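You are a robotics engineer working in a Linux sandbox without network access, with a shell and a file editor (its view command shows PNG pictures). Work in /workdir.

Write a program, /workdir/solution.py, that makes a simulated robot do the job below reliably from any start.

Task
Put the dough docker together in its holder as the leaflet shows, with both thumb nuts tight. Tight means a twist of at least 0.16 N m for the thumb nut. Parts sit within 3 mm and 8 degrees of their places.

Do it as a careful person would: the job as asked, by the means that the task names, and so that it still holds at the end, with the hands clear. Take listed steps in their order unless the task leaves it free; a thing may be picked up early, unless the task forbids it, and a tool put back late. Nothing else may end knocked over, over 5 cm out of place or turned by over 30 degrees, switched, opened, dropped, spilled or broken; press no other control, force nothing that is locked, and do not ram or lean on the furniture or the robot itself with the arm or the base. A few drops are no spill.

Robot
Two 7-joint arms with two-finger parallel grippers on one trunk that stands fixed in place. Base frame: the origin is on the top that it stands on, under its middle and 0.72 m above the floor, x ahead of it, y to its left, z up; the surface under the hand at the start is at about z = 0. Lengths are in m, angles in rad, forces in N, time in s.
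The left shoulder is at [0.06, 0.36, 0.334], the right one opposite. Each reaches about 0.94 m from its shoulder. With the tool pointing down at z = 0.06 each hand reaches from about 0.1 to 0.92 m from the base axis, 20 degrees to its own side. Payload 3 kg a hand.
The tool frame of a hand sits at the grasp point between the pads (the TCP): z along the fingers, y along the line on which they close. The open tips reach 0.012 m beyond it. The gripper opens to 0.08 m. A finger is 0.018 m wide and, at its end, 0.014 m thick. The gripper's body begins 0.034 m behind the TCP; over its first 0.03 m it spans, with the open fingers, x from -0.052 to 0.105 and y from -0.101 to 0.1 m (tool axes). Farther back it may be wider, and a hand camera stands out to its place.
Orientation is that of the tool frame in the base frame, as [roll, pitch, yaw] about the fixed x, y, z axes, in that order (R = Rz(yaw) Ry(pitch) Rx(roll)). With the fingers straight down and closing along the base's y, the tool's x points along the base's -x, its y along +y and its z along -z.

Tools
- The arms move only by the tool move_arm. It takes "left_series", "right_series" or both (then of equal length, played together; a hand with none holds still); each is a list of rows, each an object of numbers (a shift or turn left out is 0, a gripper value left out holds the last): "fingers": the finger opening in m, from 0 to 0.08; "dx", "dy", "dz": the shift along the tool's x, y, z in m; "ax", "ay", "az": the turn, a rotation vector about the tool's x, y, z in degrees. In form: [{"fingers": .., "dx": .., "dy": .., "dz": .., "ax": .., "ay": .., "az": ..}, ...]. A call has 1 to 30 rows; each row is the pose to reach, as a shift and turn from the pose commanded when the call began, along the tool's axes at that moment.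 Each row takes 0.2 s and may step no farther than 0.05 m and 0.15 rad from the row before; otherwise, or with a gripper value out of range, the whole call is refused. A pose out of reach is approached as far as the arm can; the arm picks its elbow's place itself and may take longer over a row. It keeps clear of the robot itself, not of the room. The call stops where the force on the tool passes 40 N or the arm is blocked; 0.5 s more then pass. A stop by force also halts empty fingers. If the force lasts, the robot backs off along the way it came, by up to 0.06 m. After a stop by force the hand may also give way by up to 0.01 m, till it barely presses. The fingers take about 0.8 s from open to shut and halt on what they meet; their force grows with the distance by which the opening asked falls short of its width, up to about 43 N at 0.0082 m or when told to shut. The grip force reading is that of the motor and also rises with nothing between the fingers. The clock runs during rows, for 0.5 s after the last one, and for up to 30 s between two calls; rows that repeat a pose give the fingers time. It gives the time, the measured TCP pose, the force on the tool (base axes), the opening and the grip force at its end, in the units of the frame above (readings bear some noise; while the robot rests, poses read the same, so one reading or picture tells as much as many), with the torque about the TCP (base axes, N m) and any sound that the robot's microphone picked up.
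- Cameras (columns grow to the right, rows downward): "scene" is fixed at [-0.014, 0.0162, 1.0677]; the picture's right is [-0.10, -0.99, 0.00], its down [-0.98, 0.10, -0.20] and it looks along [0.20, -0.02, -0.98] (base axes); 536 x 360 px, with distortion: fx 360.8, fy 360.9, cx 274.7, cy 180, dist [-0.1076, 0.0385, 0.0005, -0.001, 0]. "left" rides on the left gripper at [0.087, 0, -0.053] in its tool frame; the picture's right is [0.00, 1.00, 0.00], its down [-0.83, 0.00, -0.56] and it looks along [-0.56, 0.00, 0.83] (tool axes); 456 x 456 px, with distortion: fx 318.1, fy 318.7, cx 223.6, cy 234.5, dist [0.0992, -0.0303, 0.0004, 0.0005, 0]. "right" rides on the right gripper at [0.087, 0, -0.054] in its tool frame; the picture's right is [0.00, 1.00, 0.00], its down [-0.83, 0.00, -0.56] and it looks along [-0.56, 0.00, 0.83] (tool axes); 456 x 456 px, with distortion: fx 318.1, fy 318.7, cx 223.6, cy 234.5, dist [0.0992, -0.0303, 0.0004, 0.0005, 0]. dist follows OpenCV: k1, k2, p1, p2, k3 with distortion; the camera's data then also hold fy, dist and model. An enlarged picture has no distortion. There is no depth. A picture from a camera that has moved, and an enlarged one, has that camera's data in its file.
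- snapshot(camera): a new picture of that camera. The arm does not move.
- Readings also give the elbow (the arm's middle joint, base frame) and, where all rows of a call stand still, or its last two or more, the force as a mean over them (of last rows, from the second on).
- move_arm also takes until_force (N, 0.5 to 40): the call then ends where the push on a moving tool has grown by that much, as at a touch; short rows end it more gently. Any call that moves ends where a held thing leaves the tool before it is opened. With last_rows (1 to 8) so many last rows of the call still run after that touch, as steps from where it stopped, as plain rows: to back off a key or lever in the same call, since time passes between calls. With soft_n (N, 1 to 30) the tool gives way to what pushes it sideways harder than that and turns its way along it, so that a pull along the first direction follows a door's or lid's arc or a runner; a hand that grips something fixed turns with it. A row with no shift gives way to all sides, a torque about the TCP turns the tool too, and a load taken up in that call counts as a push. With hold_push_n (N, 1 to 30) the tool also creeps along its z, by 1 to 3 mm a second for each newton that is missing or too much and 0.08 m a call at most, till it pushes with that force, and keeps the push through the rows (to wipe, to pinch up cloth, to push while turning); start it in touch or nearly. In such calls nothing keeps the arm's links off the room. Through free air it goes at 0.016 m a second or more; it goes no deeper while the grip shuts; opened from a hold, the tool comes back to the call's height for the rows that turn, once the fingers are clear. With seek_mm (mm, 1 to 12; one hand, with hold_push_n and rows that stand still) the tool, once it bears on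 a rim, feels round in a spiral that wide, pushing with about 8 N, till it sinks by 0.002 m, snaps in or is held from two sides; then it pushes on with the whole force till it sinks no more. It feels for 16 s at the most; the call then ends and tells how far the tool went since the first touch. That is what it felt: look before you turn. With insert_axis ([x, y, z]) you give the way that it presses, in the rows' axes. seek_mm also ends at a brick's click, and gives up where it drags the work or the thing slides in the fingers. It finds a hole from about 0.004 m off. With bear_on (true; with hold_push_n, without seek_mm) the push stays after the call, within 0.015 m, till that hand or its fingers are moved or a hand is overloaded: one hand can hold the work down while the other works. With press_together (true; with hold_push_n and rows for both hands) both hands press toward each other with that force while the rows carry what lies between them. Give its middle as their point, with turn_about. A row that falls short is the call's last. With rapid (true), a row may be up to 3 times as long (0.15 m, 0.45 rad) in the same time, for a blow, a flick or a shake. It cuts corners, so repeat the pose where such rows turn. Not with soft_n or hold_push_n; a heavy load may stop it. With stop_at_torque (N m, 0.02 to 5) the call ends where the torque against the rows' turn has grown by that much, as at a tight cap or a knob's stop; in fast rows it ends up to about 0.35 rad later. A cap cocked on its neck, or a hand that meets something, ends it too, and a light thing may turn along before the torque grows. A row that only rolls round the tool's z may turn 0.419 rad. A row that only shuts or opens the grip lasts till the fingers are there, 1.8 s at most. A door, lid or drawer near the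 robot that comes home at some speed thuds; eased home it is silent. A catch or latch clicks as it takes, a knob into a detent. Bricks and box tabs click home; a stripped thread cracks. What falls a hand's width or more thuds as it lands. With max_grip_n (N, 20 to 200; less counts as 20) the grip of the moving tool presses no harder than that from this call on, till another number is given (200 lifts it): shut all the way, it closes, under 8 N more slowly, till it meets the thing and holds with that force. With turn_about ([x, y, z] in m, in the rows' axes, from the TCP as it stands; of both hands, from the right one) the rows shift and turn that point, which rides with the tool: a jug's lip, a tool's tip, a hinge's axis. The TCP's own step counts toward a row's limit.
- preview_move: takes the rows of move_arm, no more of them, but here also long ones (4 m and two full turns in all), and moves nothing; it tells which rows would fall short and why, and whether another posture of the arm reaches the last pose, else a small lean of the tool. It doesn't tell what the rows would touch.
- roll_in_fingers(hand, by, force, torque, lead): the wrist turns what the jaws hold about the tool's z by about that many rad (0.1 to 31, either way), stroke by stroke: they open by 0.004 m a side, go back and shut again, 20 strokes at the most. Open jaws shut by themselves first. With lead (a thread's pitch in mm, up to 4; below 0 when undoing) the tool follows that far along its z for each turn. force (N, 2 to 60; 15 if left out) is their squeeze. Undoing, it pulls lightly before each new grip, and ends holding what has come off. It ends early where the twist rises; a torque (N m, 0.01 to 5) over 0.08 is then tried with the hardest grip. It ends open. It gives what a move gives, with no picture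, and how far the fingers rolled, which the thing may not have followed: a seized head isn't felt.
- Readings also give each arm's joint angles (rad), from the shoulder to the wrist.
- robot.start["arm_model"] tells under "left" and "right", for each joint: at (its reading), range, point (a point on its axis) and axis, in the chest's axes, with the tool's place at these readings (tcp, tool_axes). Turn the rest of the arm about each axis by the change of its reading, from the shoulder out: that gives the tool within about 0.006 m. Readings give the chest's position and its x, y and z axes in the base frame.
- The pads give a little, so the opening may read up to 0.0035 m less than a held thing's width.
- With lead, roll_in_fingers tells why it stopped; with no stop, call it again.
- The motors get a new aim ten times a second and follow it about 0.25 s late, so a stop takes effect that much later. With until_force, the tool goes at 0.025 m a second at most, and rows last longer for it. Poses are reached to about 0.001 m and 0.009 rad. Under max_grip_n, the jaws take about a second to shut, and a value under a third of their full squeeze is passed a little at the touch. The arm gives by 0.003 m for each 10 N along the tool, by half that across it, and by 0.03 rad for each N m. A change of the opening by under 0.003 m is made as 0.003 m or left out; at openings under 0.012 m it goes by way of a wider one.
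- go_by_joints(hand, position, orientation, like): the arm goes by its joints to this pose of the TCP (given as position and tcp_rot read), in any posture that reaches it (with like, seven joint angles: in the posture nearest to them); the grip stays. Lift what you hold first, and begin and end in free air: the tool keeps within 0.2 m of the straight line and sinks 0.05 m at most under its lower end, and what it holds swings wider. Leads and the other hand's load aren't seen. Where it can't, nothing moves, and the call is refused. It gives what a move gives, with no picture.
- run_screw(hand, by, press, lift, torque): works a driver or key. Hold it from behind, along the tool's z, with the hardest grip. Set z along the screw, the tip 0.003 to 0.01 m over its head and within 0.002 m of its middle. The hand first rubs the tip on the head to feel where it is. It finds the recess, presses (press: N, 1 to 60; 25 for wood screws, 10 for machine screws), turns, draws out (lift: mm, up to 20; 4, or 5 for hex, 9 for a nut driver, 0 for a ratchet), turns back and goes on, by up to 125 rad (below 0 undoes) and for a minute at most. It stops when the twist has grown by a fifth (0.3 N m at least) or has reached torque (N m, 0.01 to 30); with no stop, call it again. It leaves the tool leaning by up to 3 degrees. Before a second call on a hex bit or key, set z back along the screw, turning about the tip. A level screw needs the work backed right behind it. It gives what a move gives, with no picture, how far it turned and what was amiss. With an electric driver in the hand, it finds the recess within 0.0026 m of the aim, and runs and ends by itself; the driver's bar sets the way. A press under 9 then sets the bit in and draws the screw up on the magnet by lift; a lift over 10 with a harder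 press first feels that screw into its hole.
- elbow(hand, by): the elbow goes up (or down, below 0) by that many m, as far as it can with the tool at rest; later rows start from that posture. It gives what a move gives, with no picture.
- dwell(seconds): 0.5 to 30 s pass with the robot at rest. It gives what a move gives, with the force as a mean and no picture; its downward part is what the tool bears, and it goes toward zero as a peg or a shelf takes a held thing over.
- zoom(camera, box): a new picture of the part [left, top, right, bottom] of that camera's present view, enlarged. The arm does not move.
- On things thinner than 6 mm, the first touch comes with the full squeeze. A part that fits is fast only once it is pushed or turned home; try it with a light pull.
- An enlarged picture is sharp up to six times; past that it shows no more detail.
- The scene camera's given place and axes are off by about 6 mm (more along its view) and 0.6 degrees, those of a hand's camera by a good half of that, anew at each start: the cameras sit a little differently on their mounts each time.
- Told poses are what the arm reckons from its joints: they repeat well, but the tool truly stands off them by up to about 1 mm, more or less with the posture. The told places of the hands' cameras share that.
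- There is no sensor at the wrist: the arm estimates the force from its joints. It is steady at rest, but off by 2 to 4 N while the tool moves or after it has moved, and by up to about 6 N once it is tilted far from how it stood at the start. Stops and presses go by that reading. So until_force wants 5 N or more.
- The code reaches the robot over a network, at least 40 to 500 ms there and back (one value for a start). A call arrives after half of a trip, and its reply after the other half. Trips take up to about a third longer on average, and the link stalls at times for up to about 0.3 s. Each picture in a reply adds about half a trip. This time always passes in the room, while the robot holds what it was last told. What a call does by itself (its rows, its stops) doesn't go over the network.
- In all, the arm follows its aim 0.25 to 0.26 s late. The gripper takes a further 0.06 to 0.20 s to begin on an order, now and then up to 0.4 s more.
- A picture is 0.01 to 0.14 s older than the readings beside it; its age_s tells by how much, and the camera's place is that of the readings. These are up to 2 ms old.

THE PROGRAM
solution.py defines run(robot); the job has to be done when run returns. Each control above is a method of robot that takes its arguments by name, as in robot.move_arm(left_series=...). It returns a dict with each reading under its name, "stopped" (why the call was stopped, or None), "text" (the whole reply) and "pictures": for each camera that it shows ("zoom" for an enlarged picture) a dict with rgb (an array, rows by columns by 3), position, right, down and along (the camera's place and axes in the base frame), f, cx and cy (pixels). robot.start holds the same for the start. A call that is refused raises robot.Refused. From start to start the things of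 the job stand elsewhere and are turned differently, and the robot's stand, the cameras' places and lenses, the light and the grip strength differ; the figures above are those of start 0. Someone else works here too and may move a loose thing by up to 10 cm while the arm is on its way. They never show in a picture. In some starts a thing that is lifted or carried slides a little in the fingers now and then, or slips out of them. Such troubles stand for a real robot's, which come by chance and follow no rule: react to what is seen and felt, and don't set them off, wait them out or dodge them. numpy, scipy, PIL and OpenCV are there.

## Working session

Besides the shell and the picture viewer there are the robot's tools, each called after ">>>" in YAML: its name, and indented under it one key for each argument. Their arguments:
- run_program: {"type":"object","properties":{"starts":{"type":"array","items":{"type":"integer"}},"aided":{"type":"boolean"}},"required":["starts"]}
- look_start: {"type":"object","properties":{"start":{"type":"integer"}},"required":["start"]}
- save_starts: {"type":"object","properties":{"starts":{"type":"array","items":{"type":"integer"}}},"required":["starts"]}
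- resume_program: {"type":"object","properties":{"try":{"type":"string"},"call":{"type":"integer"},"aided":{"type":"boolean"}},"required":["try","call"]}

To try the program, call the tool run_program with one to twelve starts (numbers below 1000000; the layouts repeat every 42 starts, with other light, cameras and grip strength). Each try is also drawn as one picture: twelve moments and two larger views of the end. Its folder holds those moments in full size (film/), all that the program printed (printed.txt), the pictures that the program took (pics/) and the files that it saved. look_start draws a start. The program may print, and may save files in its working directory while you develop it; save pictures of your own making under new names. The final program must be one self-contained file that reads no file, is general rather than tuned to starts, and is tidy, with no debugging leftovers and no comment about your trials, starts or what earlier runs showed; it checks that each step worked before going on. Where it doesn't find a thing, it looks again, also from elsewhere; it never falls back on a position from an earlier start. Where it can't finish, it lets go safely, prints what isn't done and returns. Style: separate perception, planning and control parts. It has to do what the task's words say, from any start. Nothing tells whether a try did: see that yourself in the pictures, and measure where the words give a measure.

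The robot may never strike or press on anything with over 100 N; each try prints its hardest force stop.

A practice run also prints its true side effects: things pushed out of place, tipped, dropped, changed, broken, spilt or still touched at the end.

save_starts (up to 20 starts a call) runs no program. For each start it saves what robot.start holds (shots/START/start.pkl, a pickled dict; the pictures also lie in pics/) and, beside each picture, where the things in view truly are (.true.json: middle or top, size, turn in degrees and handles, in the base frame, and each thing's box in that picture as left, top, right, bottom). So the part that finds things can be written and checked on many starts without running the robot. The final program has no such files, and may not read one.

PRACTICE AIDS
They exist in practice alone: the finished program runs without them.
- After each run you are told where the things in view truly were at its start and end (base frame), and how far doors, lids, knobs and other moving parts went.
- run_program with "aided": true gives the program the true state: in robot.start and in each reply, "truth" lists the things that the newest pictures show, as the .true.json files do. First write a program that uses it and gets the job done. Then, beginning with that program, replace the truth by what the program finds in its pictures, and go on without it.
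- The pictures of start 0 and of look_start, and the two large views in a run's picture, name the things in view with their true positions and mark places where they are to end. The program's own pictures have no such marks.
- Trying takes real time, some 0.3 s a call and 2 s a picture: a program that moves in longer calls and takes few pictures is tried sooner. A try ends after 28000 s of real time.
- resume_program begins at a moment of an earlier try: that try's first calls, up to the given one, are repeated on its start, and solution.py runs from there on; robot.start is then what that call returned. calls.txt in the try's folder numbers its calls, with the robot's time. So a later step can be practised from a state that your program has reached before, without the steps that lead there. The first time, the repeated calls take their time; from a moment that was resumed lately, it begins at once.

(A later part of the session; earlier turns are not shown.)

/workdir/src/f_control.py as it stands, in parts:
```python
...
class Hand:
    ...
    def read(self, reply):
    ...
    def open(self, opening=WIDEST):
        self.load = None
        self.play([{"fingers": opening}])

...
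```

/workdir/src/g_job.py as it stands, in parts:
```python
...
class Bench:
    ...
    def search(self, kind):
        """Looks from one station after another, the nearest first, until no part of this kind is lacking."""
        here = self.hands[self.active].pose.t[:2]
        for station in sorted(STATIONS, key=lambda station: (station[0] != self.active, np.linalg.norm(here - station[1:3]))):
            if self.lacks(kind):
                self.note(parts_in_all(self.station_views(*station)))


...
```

>>> run_program:
  starts: [1,3,6,11,16,21,34,4,5]
  aided: true

```text
start 1: the program ran to its end; ended at 894 s after 513 calls; force stops 0; side effects: none; picture: runs/021_start1/film.png
truly, at the start (base frame, m): brass collar middle [0.221, 0.101, 0.005], turned -18.0 degrees; pin wheel middle [0.142, 0.252, 0.005], turned -167.0 degrees; red spacer middle [0.288, -0.125, 0.005], turned -36.0 degrees; pin wheel middle [0.245, 0.188, 0.005], turned 15.0 degrees; red spacer middle [0.317, 0.009, 0.005], turned -66.0 degrees; pin wheel middle [0.356, 0.184, 0.005], turned 145.0 degrees; red spacer middle [0.445, -0.017, 0.005], turned 16.0 degrees; pin wheel middle [0.248, 0.33, 0.005], turned -160.0 degrees; red spacer middle [0.364, -0.25, 0.005], turned -120.0 degrees; pin wheel middle [0.514, 0.175, 0.005], turned 127.0 degrees; red spacer middle [0.287, -0.061, 0.005], turned 34.0 degrees; pin wheel middle [0.58, 0.285, 0.005], turned -147.0 degrees; brass collar middle [0.191, -0.022, 0.005], turned 74.0 degrees; side plate middle [0.445, -0.093, 0.005], turned -19.0 degrees; thumb nut middle [0.229, -0.126, 0.008], turned 31.0 degrees; thumb nut middle [0.159, -0.142, 0.008], turned -67.0 degrees
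truly, at the end (base frame, m): brass collar middle [0.215, 0.115, 0.012], turned -123.0 degrees; pin wheel middle [0.28, 0.07, 0.07], turned -180.0 degrees; pin wheel middle [0.279, 0.07, 0.032], turned -60.0 degrees; pin wheel middle [0.28, 0.07, 0.051], turned -135.0 degrees; pin wheel middle [0.279, 0.069, 0.108], turned 31.0 degrees; pin wheel middle [0.279, 0.069, 0.089], turned -134.0 degrees; pin wheel middle [0.279, 0.069, 0.127], turned -135.0 degrees; side plate middle [0.445, -0.093, 0.005], turned -19.0 degrees; thumb nut middle [0.229, -0.126, 0.008], turned 31.0 degrees; thumb nut middle [0.159, -0.142, 0.008], turned -67.0 degrees; docker frame middle [0.373, 0.07, 0.086], turned -90.0 degrees; docker leaflet middle [0.606, -0.162, 0.12], turned -94.0 degrees
the collar slipped out of the right hand
the wheel slipped out of the right hand
Not done, because no collar is in sight. Still to do: collar, plate, nut, nut.

start 3: the program ran to its end; ended at 1049 s after 635 calls; force stops 0; side effects: none; picture: runs/021_start3/film.png
truly, at the start (base frame, m): brass collar middle [0.313, -0.145, 0.005], turned -124.0 degrees; pin wheel middle [0.108, 0.035, 0.005], turned -16.0 degrees; red spacer middle [0.108, 0.131, 0.005], turned 166.0 degrees; pin wheel middle [0.065, 0.2, 0.005], turned 93.0 degrees; red spacer middle [0.213, -0.046, 0.005], turned 118.0 degrees; pin wheel middle [0.258, 0.171, 0.005], turned 105.0 degrees; red spacer middle [0.259, -0.241, 0.005], turned -108.0 degrees; pin wheel middle [0.298, 0.273, 0.005], turned -64.0 degrees; red spacer middle [0.361, 0.174, 0.005], turned 135.0 degrees; pin wheel middle [0.447, 0.128, 0.005], turned 37.0 degrees; red spacer middle [0.251, -0.151, 0.005], turned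 -104.0 degrees; pin wheel middle [0.605, 0.164, 0.005], turned -93.0 degrees; brass collar middle [0.174, 0.128, 0.005], turned 24.0 degrees; side plate middle [0.385, -0.123, 0.005], turned -11.0 degrees; thumb nut middle [0.123, -0.09, 0.008], turned -22.0 degrees; thumb nut middle [0.381, -0.209, 0.008], turned 69.0 degrees
truly, at the end (base frame, m): brass collar middle [0.23, 0.019, 0.135], turned -123.0 degrees; pin wheel middle [0.23, 0.02, 0.032], turned 120.0 degrees; pin wheel middle [0.23, 0.02, 0.089], turned -14.0 degrees; pin wheel middle [0.229, 0.02, 0.051], turned 75.0 degrees; pin wheel middle [0.23, 0.019, 0.108], turned -150.0 degrees; pin wheel middle [0.23, 0.02, 0.07], turned 121.0 degrees; pin wheel middle [0.23, 0.02, 0.126], turned -75.0 degrees; side plate middle [0.256, 0.02, 0.148], turned 90.0 degrees; thumb nut middle [0.281, 0.02, 0.161], turned -13.0 degrees; thumb nut middle [0.229, 0.02, 0.161], turned 56.0 degrees; docker frame middle [0.323, 0.02, 0.086], turned -90.0 degrees; docker leaflet middle [0.555, -0.166, 0.12], turned -90.0 degrees; chilli jar middle [0.205, 0.37, 0.043], turned -92.0 degrees; garlic jar middle [0.29, 0.37, 0.043], turned -88.0 degrees; oil cruet middle [0.375, 0.37, 0.063], turned -85.0 degrees
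nut tight with 0.34 N m
nut tight with 0.23 N m

start 6: the program ran to its end; ended at 1007 s after 661 calls; force stops 0; side effects: none; picture: runs/021_start6/film.png
truly, at the start (base frame, m): brass collar middle [0.365, -0.09, 0.005], turned -50.0 degrees; pin wheel middle [0.179, 0.306, 0.005], turned 95.0 degrees; red spacer middle [0.317, 0.227, 0.005], turned -79.0 degrees; pin wheel middle [0.175, 0.212, 0.005], turned -76.0 degrees; red spacer middle [0.267, -0.027, 0.005], turned 35.0 degrees; pin wheel middle [0.136, 0.044, 0.005], turned 130.0 degrees; red spacer middle [0.471, -0.031, 0.005], turned 127.0 degrees; pin wheel middle [0.551, 0.136, 0.005], turned 172.0 degrees; red spacer middle [0.364, 0.22, 0.005], turned -120.0 degrees; pin wheel middle [0.44, 0.185, 0.005], turned 153.0 degrees; red spacer middle [0.287, 0.182, 0.005], turned 159.0 degrees; pin wheel middle [0.492, 0.296, 0.005], turned 61.0 degrees; brass collar middle [0.404, -0.177, 0.005], turned -14.0 degrees; side plate middle [0.264, -0.152, 0.005], turned -9.0 degrees; thumb nut middle [0.183, -0.068, 0.008], turned 33.0 degrees; thumb nut middle [0.173, 0.116, 0.008], turned 82.0 degrees
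truly, at the end (base frame, m): pin wheel middle [0.28, 0.07, 0.089], turned -7.0 degrees; pin wheel middle [0.28, 0.07, 0.051], turned -159.0 degrees; pin wheel middle [0.28, 0.07, 0.032], turned -84.0 degrees; red spacer middle [0.28, 0.07, 0.117], turned 164.0 degrees; pin wheel middle [0.28, 0.07, 0.108], turned -84.0 degrees; pin wheel middle [0.28, 0.07, 0.07], turned -143.0 degrees; pin wheel middle [0.28, 0.07, 0.126], turned 81.0 degrees; brass collar middle [0.28, 0.07, 0.135], turned -9.0 degrees; side plate middle [0.306, 0.07, 0.148], turned 89.0 degrees; thumb nut middle [0.28, 0.071, 0.161], turned 4.0 degrees; thumb nut middle [0.332, 0.07, 0.161], turned 43.0 degrees; docker frame middle [0.373, 0.07, 0.086], turned -90.0 degrees; garlic jar middle [0.34, 0.42, 0.043], turned -88.0 degrees; oil cruet middle [0.425, 0.42, 0.063], turned -85.0 degrees; docker leaflet middle [0.61, -0.153, 0.12], turned -88.0 degrees
nut tight with 0.34 N m
nut tight with 0.24 N m

start 11: the program ran to its end; ended at 1261 s after 661 calls; force stops 0; side effects: none; picture: runs/021_start11/film.png
truly, at the start (base frame, m): brass collar middle [0.353, -0.233, 0.005], turned 0.0 degrees; pin wheel middle [0.159, 0.01, 0.005], turned 0.0 degrees; red spacer middle [0.532, -0.023, 0.005], turned 70.0 degrees; pin wheel middle [0.234, 0.238, 0.005], turned 47.0 degrees; red spacer middle [0.368, -0.125, 0.005], turned 161.0 degrees; pin wheel middle [0.271, 0.136, 0.005], turned 92.0 degrees; red spacer middle [0.285, -0.18, 0.005], turned 90.0 degrees; pin wheel middle [0.653, 0.068, 0.005], turned 171.0 degrees; red spacer middle [0.369, -0.318, 0.005], turned 78.0 degrees; pin wheel middle [0.415, 0.094, 0.005], turned -65.0 degrees; red spacer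 middle [0.378, -0.179, 0.005], turned -12.0 degrees; pin wheel middle [0.371, 0.202, 0.005], turned -98.0 degrees; brass collar middle [0.167, -0.225, 0.005], turned -126.0 degrees; side plate middle [0.288, -0.123, 0.005], turned -62.0 degrees; thumb nut middle [0.435, -0.347, 0.008], turned 20.0 degrees; thumb nut middle [0.269, 0.029, 0.008], turned 81.0 degrees
truly, at the end (base frame, m): pin wheel middle [0.279, -0.03, 0.032], turned 1.0 degrees; red spacer middle [0.279, -0.029, 0.098], turned 116.0 degrees; pin wheel middle [0.279, -0.029, 0.108], turned -57.0 degrees; pin wheel middle [0.28, -0.03, 0.051], turned 107.0 degrees; pin wheel middle [0.279, -0.029, 0.126], turned 166.0 degrees; pin wheel middle [0.279, -0.029, 0.07], turned 2.0 degrees; pin wheel middle [0.279, -0.029, 0.089], turned -163.0 degrees; brass collar middle [0.279, -0.029, 0.135], turned -5.0 degrees; side plate middle [0.306, -0.029, 0.148], turned -91.0 degrees; thumb nut middle [0.279, -0.029, 0.161], turned -7.0 degrees; thumb nut middle [0.331, -0.03, 0.161], turned 162.0 degrees; docker frame middle [0.373, -0.03, 0.086], turned -91.0 degrees; chilli jar middle [0.255, 0.32, 0.043], turned -92.0 degrees; garlic jar middle [0.34, 0.32, 0.043], turned -88.0 degrees; oil cruet middle [0.425, 0.32, 0.063], turned -85.0 degrees
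nut tight with 0.25 N m
nut tight with 0.23 N m

start 16: the program ran to its end; ended at 757 s after 357 calls; force stops 0; side effects: none; picture: runs/021_start16/film.png
truly, at the start (base frame, m): brass collar middle [0.339, -0.224, 0.005], turned 5.0 degrees; pin wheel middle [0.084, -0.06, 0.005], turned -95.0 degrees; red spacer middle [0.161, 0.002, 0.005], turned -168.0 degrees; pin wheel middle [0.085, 0.17, 0.005], turned 38.0 degrees; red spacer middle [0.191, -0.331, 0.005], turned -10.0 degrees; pin wheel middle [0.172, 0.065, 0.005], turned 103.0 degrees; red spacer middle [0.268, -0.266, 0.005], turned 16.0 degrees; pin wheel middle [0.207, 0.156, 0.005], turned -152.0 degrees; red spacer middle [0.456, -0.011, 0.005], turned 170.0 degrees; pin wheel middle [0.278, 0.04, 0.005], turned 169.0 degrees; red spacer middle [0.168, -0.165, 0.005], turned -98.0 degrees; pin wheel middle [0.578, 0.05, 0.005], turned 121.0 degrees; brass collar middle [0.312, -0.141, 0.005], turned 27.0 degrees; side plate middle [0.4, -0.306, 0.005], turned -176.0 degrees; thumb nut middle [0.077, -0.181, 0.008], turned -28.0 degrees; thumb nut middle [0.271, -0.2, 0.008], turned 133.0 degrees
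truly, at the end (base frame, m): pin wheel middle [0.231, -0.08, 0.07], turned -125.0 degrees; pin wheel middle [0.085, 0.17, 0.005], turned 38.0 degrees; red spacer middle [0.191, -0.331, 0.005], turned -10.0 degrees; pin wheel middle [0.231, -0.08, 0.051], turned 135.0 degrees; red spacer middle [0.231, -0.08, 0.08], turned 20.0 degrees; pin wheel middle [0.207, 0.156, 0.005], turned -152.0 degrees; red spacer middle [0.456, -0.011, 0.005], turned 170.0 degrees; pin wheel middle [0.231, -0.079, 0.033], turned -148.0 degrees; pin wheel middle [0.578, 0.05, 0.005], turned 121.0 degrees; brass collar middle [0.41, 0.1, 0.005], turned 173.0 degrees; side plate middle [0.4, -0.306, 0.005], turned -176.0 degrees; thumb nut middle [0.077, -0.181, 0.008], turned -28.0 degrees; thumb nut middle [0.271, -0.2, 0.008], turned 133.0 degrees; docker frame middle [0.324, -0.08, 0.086], turned -90.0 degrees; chilli jar middle [0.205, 0.27, 0.043], turned -92.0 degrees; garlic jar middle [0.29, 0.27, 0.043], turned -88.0 degrees
Not done, because a wheel is not seen in its place on the axle. Still to do: spacer, wheel, spacer, wheel, spacer, wheel, collar, plate, nut, nut.

start 21: the program ran to its end; ended at 1842 s after 808 calls; force stops 0; side effects: none; picture: runs/021_start21/film.png
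truly, at the start (base frame, m): brass collar middle [0.374, 0.114, 0.005], turned -132.0 degrees; pin wheel middle [0.302, 0.147, 0.005], turned -88.0 degrees; red spacer middle [0.28, -0.051, 0.005], turned 94.0 degrees; pin wheel middle [0.191, 0.089, 0.005], turned -106.0 degrees; red spacer middle [0.268, -0.239, 0.005], turned 61.0 degrees; pin wheel middle [0.011, 0.195, 0.005], turned -55.0 degrees; red spacer middle [0.245, -0.124, 0.005], turned -78.0 degrees; red spacer middle [0.368, -0.174, 0.005], turned -141.0 degrees; pin wheel middle [0.493, 0.095, 0.005], turned 154.0 degrees; brass collar middle [0.264, -0.17, 0.005], turned 30.0 degrees; side plate middle [0.064, -0.211, 0.005], turned 179.0 degrees; thumb nut middle [0.177, -0.049, 0.008], turned -156.0 degrees; docker leaflet middle [0.526, -0.274, 0.12], turned -86.0 degrees; oil cruet middle [0.375, 0.37, 0.063], turned -85.0 degrees; vinegar cruet middle [0.375, 0.455, 0.063], turned -94.0 degrees
truly, at the end (base frame, m): pin wheel middle [0.23, 0.02, 0.051], turned -131.0 degrees; pin wheel middle [0.23, 0.02, 0.032], turned 179.0 degrees; pin wheel middle [0.229, 0.021, 0.126], turned -165.0 degrees; pin wheel middle [0.229, 0.021, 0.108], turned -60.0 degrees; pin wheel middle [0.229, 0.02, 0.07], turned -89.0 degrees; pin wheel middle [0.23, 0.02, 0.089], turned 135.0 degrees; brass collar middle [0.229, 0.021, 0.135], turned 22.0 degrees; side plate middle [0.255, 0.021, 0.148], turned 89.0 degrees; thumb nut middle [0.119, -0.141, 0.008], turned 9.0 degrees; thumb nut middle [0.281, 0.02, 0.161], turned -105.0 degrees; docker frame middle [0.323, 0.02, 0.086], turned -90.0 degrees; docker leaflet middle [0.528, -0.274, 0.12], turned -86.0 degrees
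the wheel slipped out of the right hand
nut tight with 0.29 N m
Not done, because no nut could be picked up. Still to do: nut.

start 34: the program ran to its end; ended at 1060 s after 547 calls; force stops 0; side effects: none; picture: runs/021_start34/film.png
truly, at the start (base frame, m): brass collar middle [0.274, -0.223, 0.005], turned -66.0 degrees; pin wheel middle [0.444, 0.073, 0.005], turned -4.0 degrees; red spacer middle [0.152, -0.287, 0.005], turned -3.0 degrees; pin wheel middle [0.28, 0.22, 0.005], turned 7.0 degrees; red spacer middle [0.302, -0.29, 0.005], turned 26.0 degrees; pin wheel middle [0.352, 0.095, 0.005], turned 133.0 degrees; red spacer middle [0.363, -0.106, 0.005], turned 26.0 degrees; pin wheel middle [0.237, 0.061, 0.005], turned 107.0 degrees; red spacer middle [0.262, 0.127, 0.005], turned -3.0 degrees; pin wheel middle [0.292, -0.14, 0.005], turned 24.0 degrees; red spacer middle [0.372, -0.228, 0.005], turned -62.0 degrees; pin wheel middle [0.472, 0.164, 0.005], turned 113.0 degrees; brass collar middle [0.147, 0.128, 0.005], turned 108.0 degrees; side plate middle [0.417, -0.332, 0.005], turned 165.0 degrees; thumb nut middle [0.451, -0.207, 0.008], turned -87.0 degrees; thumb nut middle [0.216, -0.173, 0.008], turned -108.0 degrees
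truly, at the end (base frame, m): pin wheel middle [0.28, -0.03, 0.089], turned 79.0 degrees; red spacer middle [0.154, -0.29, 0.005], turned 0.0 degrees; pin wheel middle [0.28, -0.031, 0.108], turned -88.0 degrees; red spacer middle [0.279, -0.03, 0.098], turned 22.0 degrees; pin wheel middle [0.28, -0.03, 0.07], turned -149.0 degrees; red spacer middle [0.28, -0.031, 0.061], turned 77.0 degrees; pin wheel middle [0.279, -0.03, 0.051], turned 77.0 degrees; red spacer middle [0.28, -0.03, 0.042], turned -3.0 degrees; pin wheel middle [0.279, -0.03, 0.032], turned 0.0 degrees; red spacer middle [0.28, -0.03, 0.079], turned -66.0 degrees; pin wheel middle [0.472, 0.164, 0.005], turned 113.0 degrees; brass collar middle [0.147, 0.128, 0.005], turned 108.0 degrees; side plate middle [0.417, -0.332, 0.005], turned 165.0 degrees; thumb nut middle [0.451, -0.207, 0.008], turned -87.0 degrees; thumb nut middle [0.217, -0.173, 0.008], turned -108.0 degrees; docker frame middle [0.373, -0.03, 0.086], turned -90.0 degrees
the wheel slipped out of the right hand
the wheel slipped out of the left hand
Not done, because no spacer could be picked up. Still to do: spacer, wheel, collar, plate, nut, nut.

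start 4: the program ran to its end; ended at 1117 s after 537 calls; force stops 1, the hardest at 40 N; side effects: none; picture: runs/021_start4/film.png
truly, at the start (base frame, m): pin wheel middle [0.454, 0.053, 0.005], turned 57.0 degrees; red spacer middle [0.21, -0.141, 0.005], turned 55.0 degrees; pin wheel middle [0.166, 0.001, 0.005], turned 164.0 degrees; pin wheel middle [0.498, 0.188, 0.005], turned -28.0 degrees; pin wheel middle [0.315, 0.105, 0.005], turned 62.0 degrees; red spacer middle [0.255, -0.263, 0.005], turned -29.0 degrees; pin wheel middle [0.354, 0.247, 0.005], turned -3.0 degrees; red spacer middle [0.26, -0.192, 0.005], turned -114.0 degrees; pin wheel middle [0.429, -0.133, 0.005], turned -87.0 degrees; brass collar middle [0.525, 0.096, 0.005], turned 101.0 degrees; side plate middle [0.438, -0.212, 0.005], turned -78.0 degrees; thumb nut middle [0.183, 0.149, 0.008], turned 150.0 degrees; thumb nut middle [0.323, -0.105, 0.008], turned 12.0 degrees; docker leaflet middle [0.612, -0.245, 0.12], turned -93.0 degrees; oil cruet middle [0.425, 0.32, 0.063], turned -85.0 degrees; docker frame middle [0.374, -0.03, 0.086], turned -90.0 degrees
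truly, at the end (base frame, m): brass collar middle [0.183, -0.153, 0.005], turned 145.0 degrees; pin wheel middle [0.454, 0.053, 0.005], turned 57.0 degrees; red spacer middle [0.188, -0.21, 0.005], turned 54.0 degrees; pin wheel middle [0.163, 0.0, 0.005], turned 163.0 degrees; pin wheel middle [0.498, 0.188, 0.005], turned -28.0 degrees; pin wheel middle [0.315, 0.105, 0.005], turned 62.0 degrees; red spacer middle [0.255, -0.263, 0.005], turned -29.0 degrees; pin wheel middle [0.354, 0.247, 0.005], turned -3.0 degrees; red spacer middle [0.261, -0.192, 0.005], turned -112.0 degrees; pin wheel middle [0.429, -0.133, 0.005], turned -87.0 degrees; brass collar middle [0.525, 0.096, 0.005], turned 101.0 degrees; side plate middle [0.445, -0.191, 0.005], turned 100.0 degrees; thumb nut middle [0.182, 0.149, 0.008], turned 149.0 degrees; chilli jar middle [0.255, 0.32, 0.043], turned -92.0 degrees; docker frame middle [0.374, -0.03, 0.086], turned -90.0 degrees; garlic jar middle [0.34, 0.32, 0.043], turned -88.0 degrees
truly, parts that move: left window handle turns from 0 (shut) to 90 (open) degrees: 0 at the start, 0 to 0 on the way, 0 at the end

start 5: the program ran to its end; ended at 1119 s after 536 calls; force stops 0; side effects: none; picture: runs/021_start5/film.png
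truly, at the start (base frame, m): brass collar middle [0.398, -0.113, 0.005], turned -164.0 degrees; pin wheel middle [0.204, 0.264, 0.005], turned -15.0 degrees; red spacer middle [0.265, -0.013, 0.005], turned -160.0 degrees; pin wheel middle [0.173, 0.007, 0.005], turned 93.0 degrees; red spacer middle [0.403, -0.169, 0.005], turned -151.0 degrees; pin wheel middle [0.351, 0.182, 0.005], turned 115.0 degrees; red spacer middle [0.189, 0.124, 0.005], turned 88.0 degrees; pin wheel middle [0.258, 0.163, 0.005], turned -15.0 degrees; red spacer middle [0.165, -0.12, 0.005], turned 10.0 degrees; pin wheel middle [0.569, 0.103, 0.005], turned -170.0 degrees; red spacer middle [0.302, -0.159, 0.005], turned -162.0 degrees; pin wheel middle [0.446, 0.215, 0.005], turned -169.0 degrees; brass collar middle [0.52, 0.187, 0.005], turned 76.0 degrees; side plate middle [0.35, -0.238, 0.005], turned -95.0 degrees; thumb nut middle [0.347, -0.095, 0.008], turned -139.0 degrees; thumb nut middle [0.254, -0.085, 0.008], turned -67.0 degrees
truly, at the end (base frame, m): brass collar middle [0.394, -0.111, 0.005], turned -157.0 degrees; pin wheel middle [0.204, 0.264, 0.005], turned -15.0 degrees; red spacer middle [0.302, -0.109, 0.005], turned 162.0 degrees; pin wheel middle [0.172, 0.007, 0.005], turned 93.0 degrees; red spacer middle [0.403, -0.169, 0.005], turned -151.0 degrees; pin wheel middle [0.351, 0.182, 0.005], turned 115.0 degrees; red spacer middle [0.188, 0.125, 0.005], turned 88.0 degrees; pin wheel middle [0.248, 0.2, 0.005], turned -14.0 degrees; red spacer middle [0.165, -0.12, 0.005], turned 10.0 degrees; pin wheel middle [0.569, 0.103, 0.005], turned -170.0 degrees; red spacer middle [0.302, -0.159, 0.005], turned -162.0 degrees; pin wheel middle [0.446,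 0.215, 0.005], turned -169.0 degrees; brass collar middle [0.52, 0.187, 0.005], turned 76.0 degrees; side plate middle [0.35, -0.237, 0.005], turned -95.0 degrees; thumb nut middle [0.347, -0.09, 0.008], turned -135.0 degrees; thumb nut middle [0.239, -0.154, 0.008], turned -69.0 degrees
```

```bash
cd /workdir; for s in 3 6 11 21; do echo "== $s"; python3 - $s <<'E'
import sys,re
L=open('/workdir/runs/021_start%s/dev.log'%sys.argv[1]).read().split('\n')
on=False; row=[]
for l in L:
    if '>> tighten' in l: on=True; print('--'); continue
    if '<< tighten' in l: on=False; print(l); continue
    if not on: continue
    m=re.search(r'Mz (\S+)',l)
    if m: row.append('%s%s'%('' if float(re.search(r' w([\d.]+)',l).group(1))<30 else 'o',m.group(1)))
    if 'fit nut' in l:
        z=re.search(r'\[.*?, .*?, (.*?)\]',l).group(1); sc=float(l.split()[4])
        if not row or not row[-1].startswith('z') : row.append('z'+z); best=sc
        elif sc>best: row[-1]='z'+z; best=sc
    if ' twist' in l: row.append('TW '+l.split()[-1])
    if ' T [' in l: print(' '.join(row[-26:]),l[l.index('T ['):l.index(']')+1]); row=[]
E
done; grep -h "DROP\|REAL\|GAVEUP" runs/021_start4/dev.log runs/021_start5/dev.log | cut -c1-50 | wc -l
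```

```text
== 3
--
-0.2 o-0.18 o-0.04 z170.0 o-0.07 -0.07 -0.05 o-0.04 o-0.16 z169.2 o-0.12 -0.13 -0.18 -0.14 -0.09 -0.14 -0.19 -0.12 -0.18 -0.05 -0.13 -0.22 -0.15 0.07 o-0.05 TW 0.12 T [0, 15, 1, 16, 29, 15]
o-0.15 z168.9 o-0.22 -0.23 0.07 o-0.03 TW 0.10 T [0, 15, 0, 16, 29, 15]
z168.5 o-0.05 -0.05 0.26 o-0.08 TW 0.34 T [0, 15, 0, 16, 29, 14]
z168.8 o-0.09 -0.12 0.09 0.2 o-0.14 TW 0.34 T [0, 15, 0, 16, 29, 14]
 907.8 << tighten 0.34 seat 168.1
--
o-0.23 z170.4 o-0.23 -0.24 -0.15 o-0.13 o-0.17 z169.5 o-0.21 -0.26 -0.13 -0.21 -0.14 -0.17 -0.19 -0.13 -0.18 -0.16 -0.18 -0.08 -0.19 -0.01 -0.07 0.14 o-0.19 TW 0.33 T [0, 15, 1, 16, 0, 15]
o-0.19 z168.7 o-0.22 -0.19 0.11 o-0.12 TW 0.23 T [0, 15, 1, 16, 0, 15]
1045.9 << tighten 0.23 seat 168.9
== 6
--
o-0.18 z171.2 o-0.03 -0.13 0.13 o0.1 o-0.01 z171.1 o-0.03 0.03 0.11 o-0.09 o-0.19 z171.0 o-0.13 -0.06 0.0 o-0.07 o-0.15 z170.3 o0.04 -0.03 -0.02 0.42 o-0.12 TW 0.54 T [1, 15, 2, 17, 1, 15]
z170.8 o-0.07 -0.08 0.01 0.12 0.15 o-0.02 TW 0.17 T [1, 15, 2, 17, 1, 15]
z171.4 o-0.1 0.06 0.31 o0.01 o-0.06 z170.4 o-0.05 -0.21 0.14 o-0.07 o-0.15 z170.3 o-0.19 -0.18 0.21 o-0.01 TW 0.22 T [3, 17, 4, 19, 2, 17]
0.24 o-0.07 o-0.17 z170.9 o-0.1 0.02 0.08 o-0.06 o-0.06 z170.9 o-0.1 -0.04 0.2 o-0.05 o-0.06 z170.9 o0.0 0.02 0.21 0.05 0.05 0.24 -0.27 0.19 o0.03 TW 0.16 T [5, 20, 7, 22, 5, 20]
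z171.3 o-0.1 -0.08 0.25 o-0.1 o-0.04 z170.7 o-0.22 -0.16 0.23 o-0.11 TW 0.34 T [6, 21, 7, 23, 6, 21]
 862.5 << tighten 0.34 seat 169.6
--
z170.7 o-0.06 -0.08 0.11 o0.15 o-0.04 z170.0 o-0.03 -0.02 0.02 0.0 0.0 -0.17 -0.07 -0.01 -0.01 -0.04 -0.01 -0.03 -0.09 0.08 -0.02 -0.12 -0.02 o-0.04 TW 0.02 T [7, 21, 8, 23, 7, 21]
o0.07 z169.3 o0.0 -0.05 0.02 0.18 o-0.06 TW 0.24 T [7, 21, 8, 23, 7, 22]
z169.5 o-0.08 -0.07 0.16 o-0.04 TW 0.20 T [7, 21, 8, 23, 7, 21]
z169.2 o-0.05 -0.02 0.13 0.03 0.35 o0.02 TW 0.33 T [6, 21, 7, 23, 6, 21]
1003.2 << tighten 0.24 seat 169.2
== 11
--
-0.06 -0.16 o-0.22 o-0.16 z170.4 o-0.14 -0.13 -0.14 o-0.19 o-0.12 z170.1 o-0.11 -0.11 -0.14 o-0.16 o-0.07 z169.4 o-0.11 -0.09 -0.02 0.07 -0.08 -0.03 0.15 o-0.07 TW 0.22 T [1, 16, 0, 16, 1, 14]
z170.3 o-0.05 -0.07 -0.08 o-0.18 o-0.09 z169.8 o-0.13 -0.1 -0.09 -0.01 -0.17 0.01 0.11 o-0.14 TW 0.25 T [2, 17, 2, 18, 3, 16]
z169.9 o-0.11 -0.13 -0.04 0.19 o-0.06 TW 0.25 T [2, 17, 2, 18, 3, 16]
1091.7 << tighten 0.25 seat 168.8
--
-0.25 -0.11 o-0.09 o-0.14 z171.1 o-0.11 -0.11 -0.12 o-0.1 o-0.13 z170.1 o-0.17 -0.17 -0.07 -0.12 -0.11 -0.07 -0.14 -0.08 -0.06 -0.14 -0.11 -0.07 0.16 o-0.03 TW 0.19 T [1, 17, 2, 17, 3, 16]
o-0.07 z169.7 o-0.08 -0.14 -0.26 -0.02 o-0.19 TW 0.17 T [1, 17, 2, 18, 3, 16]
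z169.4 o-0.2 -0.15 0.16 o-0.15 TW 0.31 T [1, 17, 2, 17, 3, 16]
z169.2 o-0.13 -0.13 0.02 0.26 o0.03 TW 0.23 T [1, 17, 2, 17, 3, 16]
1257.2 << tighten 0.23 seat 169.8
== 21
--
o0.05 o-0.09 z171.1 o-0.03 -0.01 -0.09 o-0.09 o0.01 z170.4 o0.04 0.0 0.0 0.03 -0.15 0.02 -0.01 0.06 -0.03 0.08 0.02 0.02 0.09 0.04 0.25 o-0.08 TW 0.33 T [29, 19, 1, 15, 0, 15]
o0.06 z169.5 o0.06 0.01 0.22 -0.07 0.2 o0.08 TW 0.12 T [29, 19, 1, 15, 0, 15]
z170.2 o0.04 -0.02 0.27 o-0.02 TW 0.29 T [29, 19, 1, 15, 0, 15]
1152.0 << tighten 0.29 seat 169.4
74
```

```bash
cd /workdir && python3 - <<'E'
import re,numpy as np
for s in (4,5):
    prev={}
    for l in open('/workdir/runs/021_start%d/dev.log'%s):
        if 'REAL' in l or 'GAVEUP' in l or 'Error' in l: print(l.strip()[:120])
        if 'DROP' in l:
            k=l.split()[3]; at=np.array(eval(l[l.index('['):l.index('|')]))/1e3; seen=eval(l[l.index('|')+1:])
            new=[x for x in seen if not any(np.linalg.norm(np.subtract(x[:3],p[:3]))<0.002 for p in prev.get(k,[]))]
            prev[k]=prev.get(k,[])+seen
            new=sorted(new,key=lambda x:np.linalg.norm(np.array(x[:2])-at[:2]))
            print(s,l.split()[2],k,'h%.2f'%at[2],[('d%.3f'%np.linalg.norm(np.array(x[:2])-at[:2]),x[2],x[3]) for x in new[:1]], [x for x in new if x[3] and x[3]>5 or x[2]>0.009])
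E
```

```text
4 82 spacer h0.18 [('d0.001', 0.005, 0)] []
4 94 nut h0.27 [('d0.008', 0.008, 0)] []
4 106 collar h0.11 [('d0.004', 0.005, 0)] []
4 120 spacer h0.27 [] []
4 132 nut h0.14 [('d0.003', 0.008, 0)] []
4 145 wheel h0.17 [('d0.001', 0.005, 0)] []
4 157 plate h0.25 [('d0.001', 0.005, 0)] []
4 170 spacer h0.16 [] []
4 182 nut h0.19 [] []
4 194 collar h0.09 [('d0.003', 0.005, 0)] []
4 206 spacer h0.23 [] []
4 218 nut h0.19 [] []
4 231 wheel h0.14 [] []
4 243 plate h0.24 [] []
4 256 spacer h0.14 [] []
4 268 nut h0.17 [] []
4 280 collar h0.11 [('d0.003', 0.005, 0)] []
4 292 spacer h0.16 [] []
4 304 nut h0.12 [] []
4 317 wheel h0.13 [('d0.002', 0.005, 0)] []
4 329 plate h0.23 [] []
4 342 spacer h0.14 [] []
4 354 nut h0.18 [] []
4 365 collar h0.28 [('d0.002', 0.005, 0)] []
4 377 spacer h0.27 [] []
4 389 nut h0.23 [('d0.147', 0.008, 180)] [(0.406, -0.265, 0.008, 180)]
4 402 wheel h0.19 [] []
4 416 plate h0.14 [('d0.019', 0.005, 180)] [(0.434, -0.193, 0.005, 180)]
4 429 spacer h0.11 [] []
4 442 nut h0.27 [('d0.001', 0.008, 0)] []
4 455 collar h0.18 [('d0.002', 0.005, 0)] []
4 474 spacer h0.10 [('d0.075', 0.005, 0)] []
4 487 nut h0.20 [] []
4 499 wheel h0.24 [] []
4 511 plate h0.20 [('d0.037', 0.005, 180)] [(0.445, -0.191, 0.005, 180)]
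4 524 spacer h0.26 [] []
4 537 nut h0.09 [] []
5 82 spacer h0.18 [('d0.003', 0.005, 0)] []
5 102 nut h0.27 [('d0.001', 0.008, 0)] []
5 116 collar h0.11 [('d0.001', 0.005, 0)] []
5 128 spacer h0.27 [('d0.001', 0.005, 0)] []
5 140 nut h0.14 [] []
5 152 wheel h0.17 [('d0.004', 0.005, 0)] []
5 165 plate h0.24 [('d0.001', 0.005, 0)] []
5 178 spacer h0.16 [('d0.000', 0.005, 0)] []
5 191 nut h0.19 [] []
5 205 collar h0.09 [] []
5 217 spacer h0.23 [] []
5 229 nut h0.19 [] []
5 241 wheel h0.14 [('d0.002', 0.005, 0)] []
5 254 plate h0.24 [] []
5 267 spacer h0.14 [('d0.003', 0.005, 0)] []
5 279 nut h0.17 [] []
5 291 collar h0.11 [] []
5 303 spacer h0.16 [] []
5 315 nut h0.12 [] []
5 327 wheel h0.13 [('d0.002', 0.005, 0)] []
5 340 plate h0.23 [] []
5 353 spacer h0.14 [] []
5 365 nut h0.18 [] []
5 376 collar h0.28 [] []
5 388 spacer h0.27 [] []
5 400 nut h0.23 [] []
5 412 wheel h0.19 [('d0.001', 0.005, 0)] []
5 425 plate h0.14 [] []
5 438 spacer h0.11 [('d0.110', 0.005, 180)] [(0.302, -0.109, 0.005, 180)]
5 450 nut h0.27 [] []
5 462 collar h0.18 [('d0.000', 0.005, 0)] []
5 474 spacer h0.10 [] []
5 486 nut h0.20 [] []
5 498 wheel h0.23 [] []
5 511 plate h0.20 [] []
5 524 spacer h0.26 [] []
5 536 nut h0.09 [] []
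```

```bash
cd /workdir && wc -l src/*.py && cat src/a_common.py src/b_models.py
```

```text
   88 src/a_common.py
  186 src/b_models.py
  196 src/c_vision.py
  208 src/d_survey.py
  415 src/e_plan.py
  176 src/f_control.py
  580 src/g_job.py
 1849 total
"""Puts the dough docker together in its holder and tightens its two thumb nuts.

The file has four parts: perception (what the hand cameras show), planning (which hand goes
where, clear of what), control (the calls to the robot) and the job itself.
Lengths are in metres and angles in radians unless a name or a comment says otherwise.
"""
from dataclasses import dataclass
from functools import cached_property

import cv2
import numpy as np
from scipy.optimize import least_squares
from scipy.spatial import cKDTree
from scipy.spatial.transform import Rotation

MM = 1e-3
DEG = np.pi / 180
UP = np.array([0.0, 0.0, 1.0])
SIDES = ("left", "right")


def turn(vector):
    """The rotation matrix of a rotation vector."""
    return cv2.Rodrigues(np.asarray(vector, float))[0]


def turn_vector(matrix):
    return Rotation.from_matrix(matrix).as_rotvec()


def wrap(angle, period=2 * np.pi):
    return (angle + period / 2) % period - period / 2


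class Pose:
    """A rigid placement: `pose @ pose` chains two, `pose @ points` places points."""

    def __init__(self, t=(0.0, 0.0, 0.0), R=None):
        self.t = np.array(t, float)
        self.R = np.eye(3) if R is None else np.array(R, float)

    def __matmul__(self, other):
        if isinstance(other, Pose):
            return Pose(self @ other.t, self.R @ other.R)
        return np.asarray(other, float) @ self.R.T + self.t

    def inverse(self):
        return Pose(-self.R.T @ self.t, self.R.T)

    def shifted(self, shift):
        return Pose(self.t + shift, self.R)

    def at_height(self, z):
        return Pose([self.t[0], self.t[1], z], self.R)

    def turned(self, vector, about=None):
        """Turned by a rotation vector of the outer frame, about a point (or its own origin)."""
        about = self.t if about is None else about
        rotation = turn(vector)
        return Pose(about + rotation @ (self.t - about), rotation @ self.R)

    @property
    def yaw(self):
        return float(np.arctan2(self.R[1, 0], self.R[0, 0]))

    @property
    def lean(self):
        """The angle between its z axis and the vertical."""
        return float(np.arccos(np.clip(self.R[2, 2], -1, 1)))


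def upright(position, yaw=0.0):
    return Pose(position, turn(yaw * UP))


def pointing_down(yaw, tilt=0.0):
    """Tool axes with the camera behind the fingers as seen along `yaw`; `tilt` raises the camera."""
    return turn(yaw * UP) @ np.diag([-1.0, 1.0, -1.0]) @ turn([0.0, tilt, 0.0])


def heading(tool):
    """The yaw of a tool pose, as `pointing_down` counts it."""
    return float(np.arctan2(-tool.R[0, 1], tool.R[1, 1]))


def tilt_of(tool):
    """The tilt of a tool pose, as `pointing_down` counts it."""
    return float(np.arctan2(tool.R[2, 0], -tool.R[2, 2]))


# ======================================================================================
# Perception: the shapes of the things
# ======================================================================================

def circle(radius, z, x=0.0, start=0.0, stop=2 * np.pi):
    """Points and tangents along a level circle or arc (mm)."""
    count = int((32 if radius < 4.2 else 48 if radius < 7.5 else 80) * (stop - start) / (2 * np.pi) + 0.5)
    a = start + (np.arange(count) + 0.5) * (stop - start) / count
    points = np.c_[x + radius * np.cos(a), radius * np.sin(a), np.full(count, z)]
    return points, np.c_[-np.sin(a), np.cos(a), np.zeros(count)]


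def segment(start, stop, step=0.8):
    """Points and tangents along a straight edge (mm)."""
    start, stop = np.array(start, float), np.array(stop, float)
    length = np.linalg.norm(stop - start)
    count = max(2, int(length / step))
    points = start + np.outer((np.arange(count) + 0.5) / count, stop - start)
    return points, np.tile((stop - start) / length, (count, 1))


def flanks(start, stop, radii, eye, step=0.8):
    """The two outline edges of a cylinder or slim cone as seen from `eye` (mm)."""
    start, stop = np.array(start, float), np.array(stop, float)
    side = np.cross(stop - start, eye - start)
    side /= np.linalg.norm(side) + 1e-9
    return [segment(start + s * radii[0] * side, stop + s * radii[1] * side, step) for s in (-1, 1)]


class Shape:
    """A solid that tells which of its edges an eye sees. Its own figures are in mm.

    It looks the same after a turn by `period` about its z axis, or after any turn if that is 0.
    """
    yaws, period = (0.0,), 0.0
    usual_score = 0.9

    def curves(self, eye):
        raise NotImplementedError

    def contains(self, points):
        raise NotImplementedError

    def edges(self, eye):
        """Points (m) and tangents of the edges in sight of `eye` (m), in the shape's frame."""
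        eye = np.asarray(eye) / MM
        points, tangents = (np.vstack(part) for part in zip(*self.curves(eye)))
        towards = eye - points
        towards /= np.linalg.norm(towards, axis=1, keepdims=True)
        probes = points[:, None] + np.geomspace(0.6, 50, 22)[:, None] * towards[:, None]
        seen = ~self.contains(probes).any(axis=1)
        return points[seen] * MM, tangents[seen]


def in_tube(points, inner, outer, low, high, x=0.0, slack=0.15):
    radius, z = np.hypot(points[..., 0] - x, points[..., 1]), points[..., 2]
    return (radius > inner + slack) & (radius < outer - slack) & (z > low + slack) & (z < high - slack)


class Ring(Shape):
    """A chamfered ring. As with every part, the origin is the middle of its upper face."""

    def __init__(self, radius, height, bore=5.5, mouth=1.0, bevel=0.5):
        self.radius, self.height, self.bore, self.mouth, self.bevel = radius, height, bore, mouth, bevel

    def curves(self, eye):
        r, h, b = self.radius, self.height, self.bevel
        return [circle(self.bore + self.mouth, 0), circle(self.bore, -self.mouth),
                circle(self.bore, self.mouth - h), circle(r - b, 0), circle(r, -b), circle(r, b - h),
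                *flanks((0, 0, -b), (0, 0, b - h), (r, r), eye)]

    def contains(self, points):
        depth = -points[..., 2]
        inner = self.bore + np.maximum(0, self.mouth - depth)
        outer = self.radius - np.maximum(0, self.bevel - depth)
        return in_tube(points, inner, outer, -self.height, 0)


class Wheel(Ring):
    """A hub with twelve pins, the first along x."""
    PITCH = np.pi / 6
    REACH = 29.0
    PIN_RADII = (3.5, 1.7)
    yaws, period = np.arange(0, 30, 6) * DEG, PITCH
    usual_score = 0.76

    def curves(self, eye):
        r = self.radius
        found = [circle(self.bore, -self.mouth), circle(self.bore, -self.mouth),
                 circle(self.bore, self.mouth - self.height), circle(r - self.bevel, 0), circle(r, -self.bevel)]
        middle = np.array([0, 0, -self.height / 2])
        for a in np.arange(12) * self.PITCH:
            out = np.array([np.cos(a), np.sin(a), 0])
            found += flanks(middle + (r + 1) * out, middle + (self.REACH - 1) * out, self.PIN_RADII, eye, 1.3)
        return found

    def contains(self, points):
        radius = np.hypot(points[..., 0], points[..., 1])
        off = wrap(np.arctan2(points[..., 1], points[..., 0]), self.PITCH)
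        along = radius * np.cos(off)
        beside = np.hypot(radius * np.sin(off), points[..., 2] + self.height / 2)
        girth = np.interp(along, (self.radius + 1, self.REACH - 1), self.PIN_RADII) - 0.5
        return super().contains(points) | ((along > self.radius) & (along < self.REACH) & (beside < girth))


class Nut(Shape):
    """A knurled head on a short neck."""
    radius, height, bore, face, head = 12.9, 16.0, 3.3, 12.0, 12.0

    def curves(self, eye):
        return [circle(self.bore, 0), circle(self.bore, 0), circle(self.face, 0), circle(self.face, -self.head),
                *flanks((0, 0, -1), (0, 0, 1 - self.head), (self.radius, self.radius), eye)]

    def contains(self, points):
        return in_tube(points, self.bore, self.face, -self.head, 0)


STUD_SPAN = 52.0
THREAD_LEAD = 1 * MM


class Plate(Shape):
    """The side plate, its two holes along x."""
    radius, height, bore, half = 14.0, 9.0, 3.55, STUD_SPAN / 2
    yaws, period = np.arange(0, 180, 7.5) * DEG, np.pi

    def curves(self, eye):
        r, found = self.radius, []
        for s in (-1, 1):
            found += [circle(self.bore, 0, s * self.half)] * 2
            for z in (0, -self.height):
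                found += [circle(r, z, s * self.half, -s * np.pi / 2, -s * np.pi / 2 + np.pi),
                          segment((-self.half, s * r, z), (self.half, s * r, z), 1.5)]
        return found

    def contains(self, points):
        x, y, z = np.abs(points[..., 0]), points[..., 1], points[..., 2]
        body = np.hypot(np.maximum(0, x - self.half), y) < self.radius - 0.15
        return body & (np.hypot(x - self.half, y) > self.bore + 0.15) & (z < -0.15) & (z > 0.15 - self.height)


class Stud(Shape):
    """The upper end of the axle or of the bridge post; the origin is the tip of its thread."""
    LENGTH = 19.0

    def __init__(self, radius, bevel, bare):
        self.radius, self.bevel, self.bare = radius, bevel, bare

    def curves(self, eye):
        r, top, b = self.radius, -self.LENGTH, self.bevel
        found = [circle(2, 0), circle(2, 0), *flanks((0, 0, 0), (0, 0, -2), (2, 3), eye, 0.5),
                 *flanks((0, 0, -2), (0, 0, max(top, -self.bare)), (3, 3), eye, 0.6)]
        if self.bare > self.LENGTH:
            found += [circle(3, top + 0.3), circle(r - b, top), circle(r, top - b)]
        if self.bare > self.LENGTH + 3:
            found += flanks((0, 0, top - b), (0, 0, -self.bare), (r, r), eye)
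        return found

    def contains(self, points):
        z = points[..., 2]
        shaft = self.radius - np.maximum(0, z + self.LENGTH + self.bevel)
        outer = np.where(z > -self.LENGTH, np.minimum(2.9, 2 - z / 2), shaft)
        return in_tube(points, -1, outer, -150, 0)


class Frame(Shape):
    """The tops of the axle and the bridge post; the origin is the axle's tip, x points to the handle.

    `bare` tells how far below their tips the two stand free.
    """

    def __init__(self, bare=(45.0, 40.0)):
        both = ((Stud(5.0, 0.6, bare[0]), np.zeros(3)), (Stud(9.0, 0.0, bare[1]), np.array([STUD_SPAN, 0, 0])))
        self.studs = [(stud, at) for stud, at in both if stud.bare > 0]

    def curves(self, eye):
        return [(points + at, tangents) for stud, at in self.studs for points, tangents in stud.curves(eye - at)]

    def contains(self, points):
        return np.any([stud.contains(points - at) for stud, at in self.studs], axis=0)


SHAPES = {"collar": Ring(12.5, 9.0), "spacer": Ring(11.0, 10.0), "wheel": Wheel(19.0, 9.0),
          "plate": Plate(), "nut": Nut()}
```

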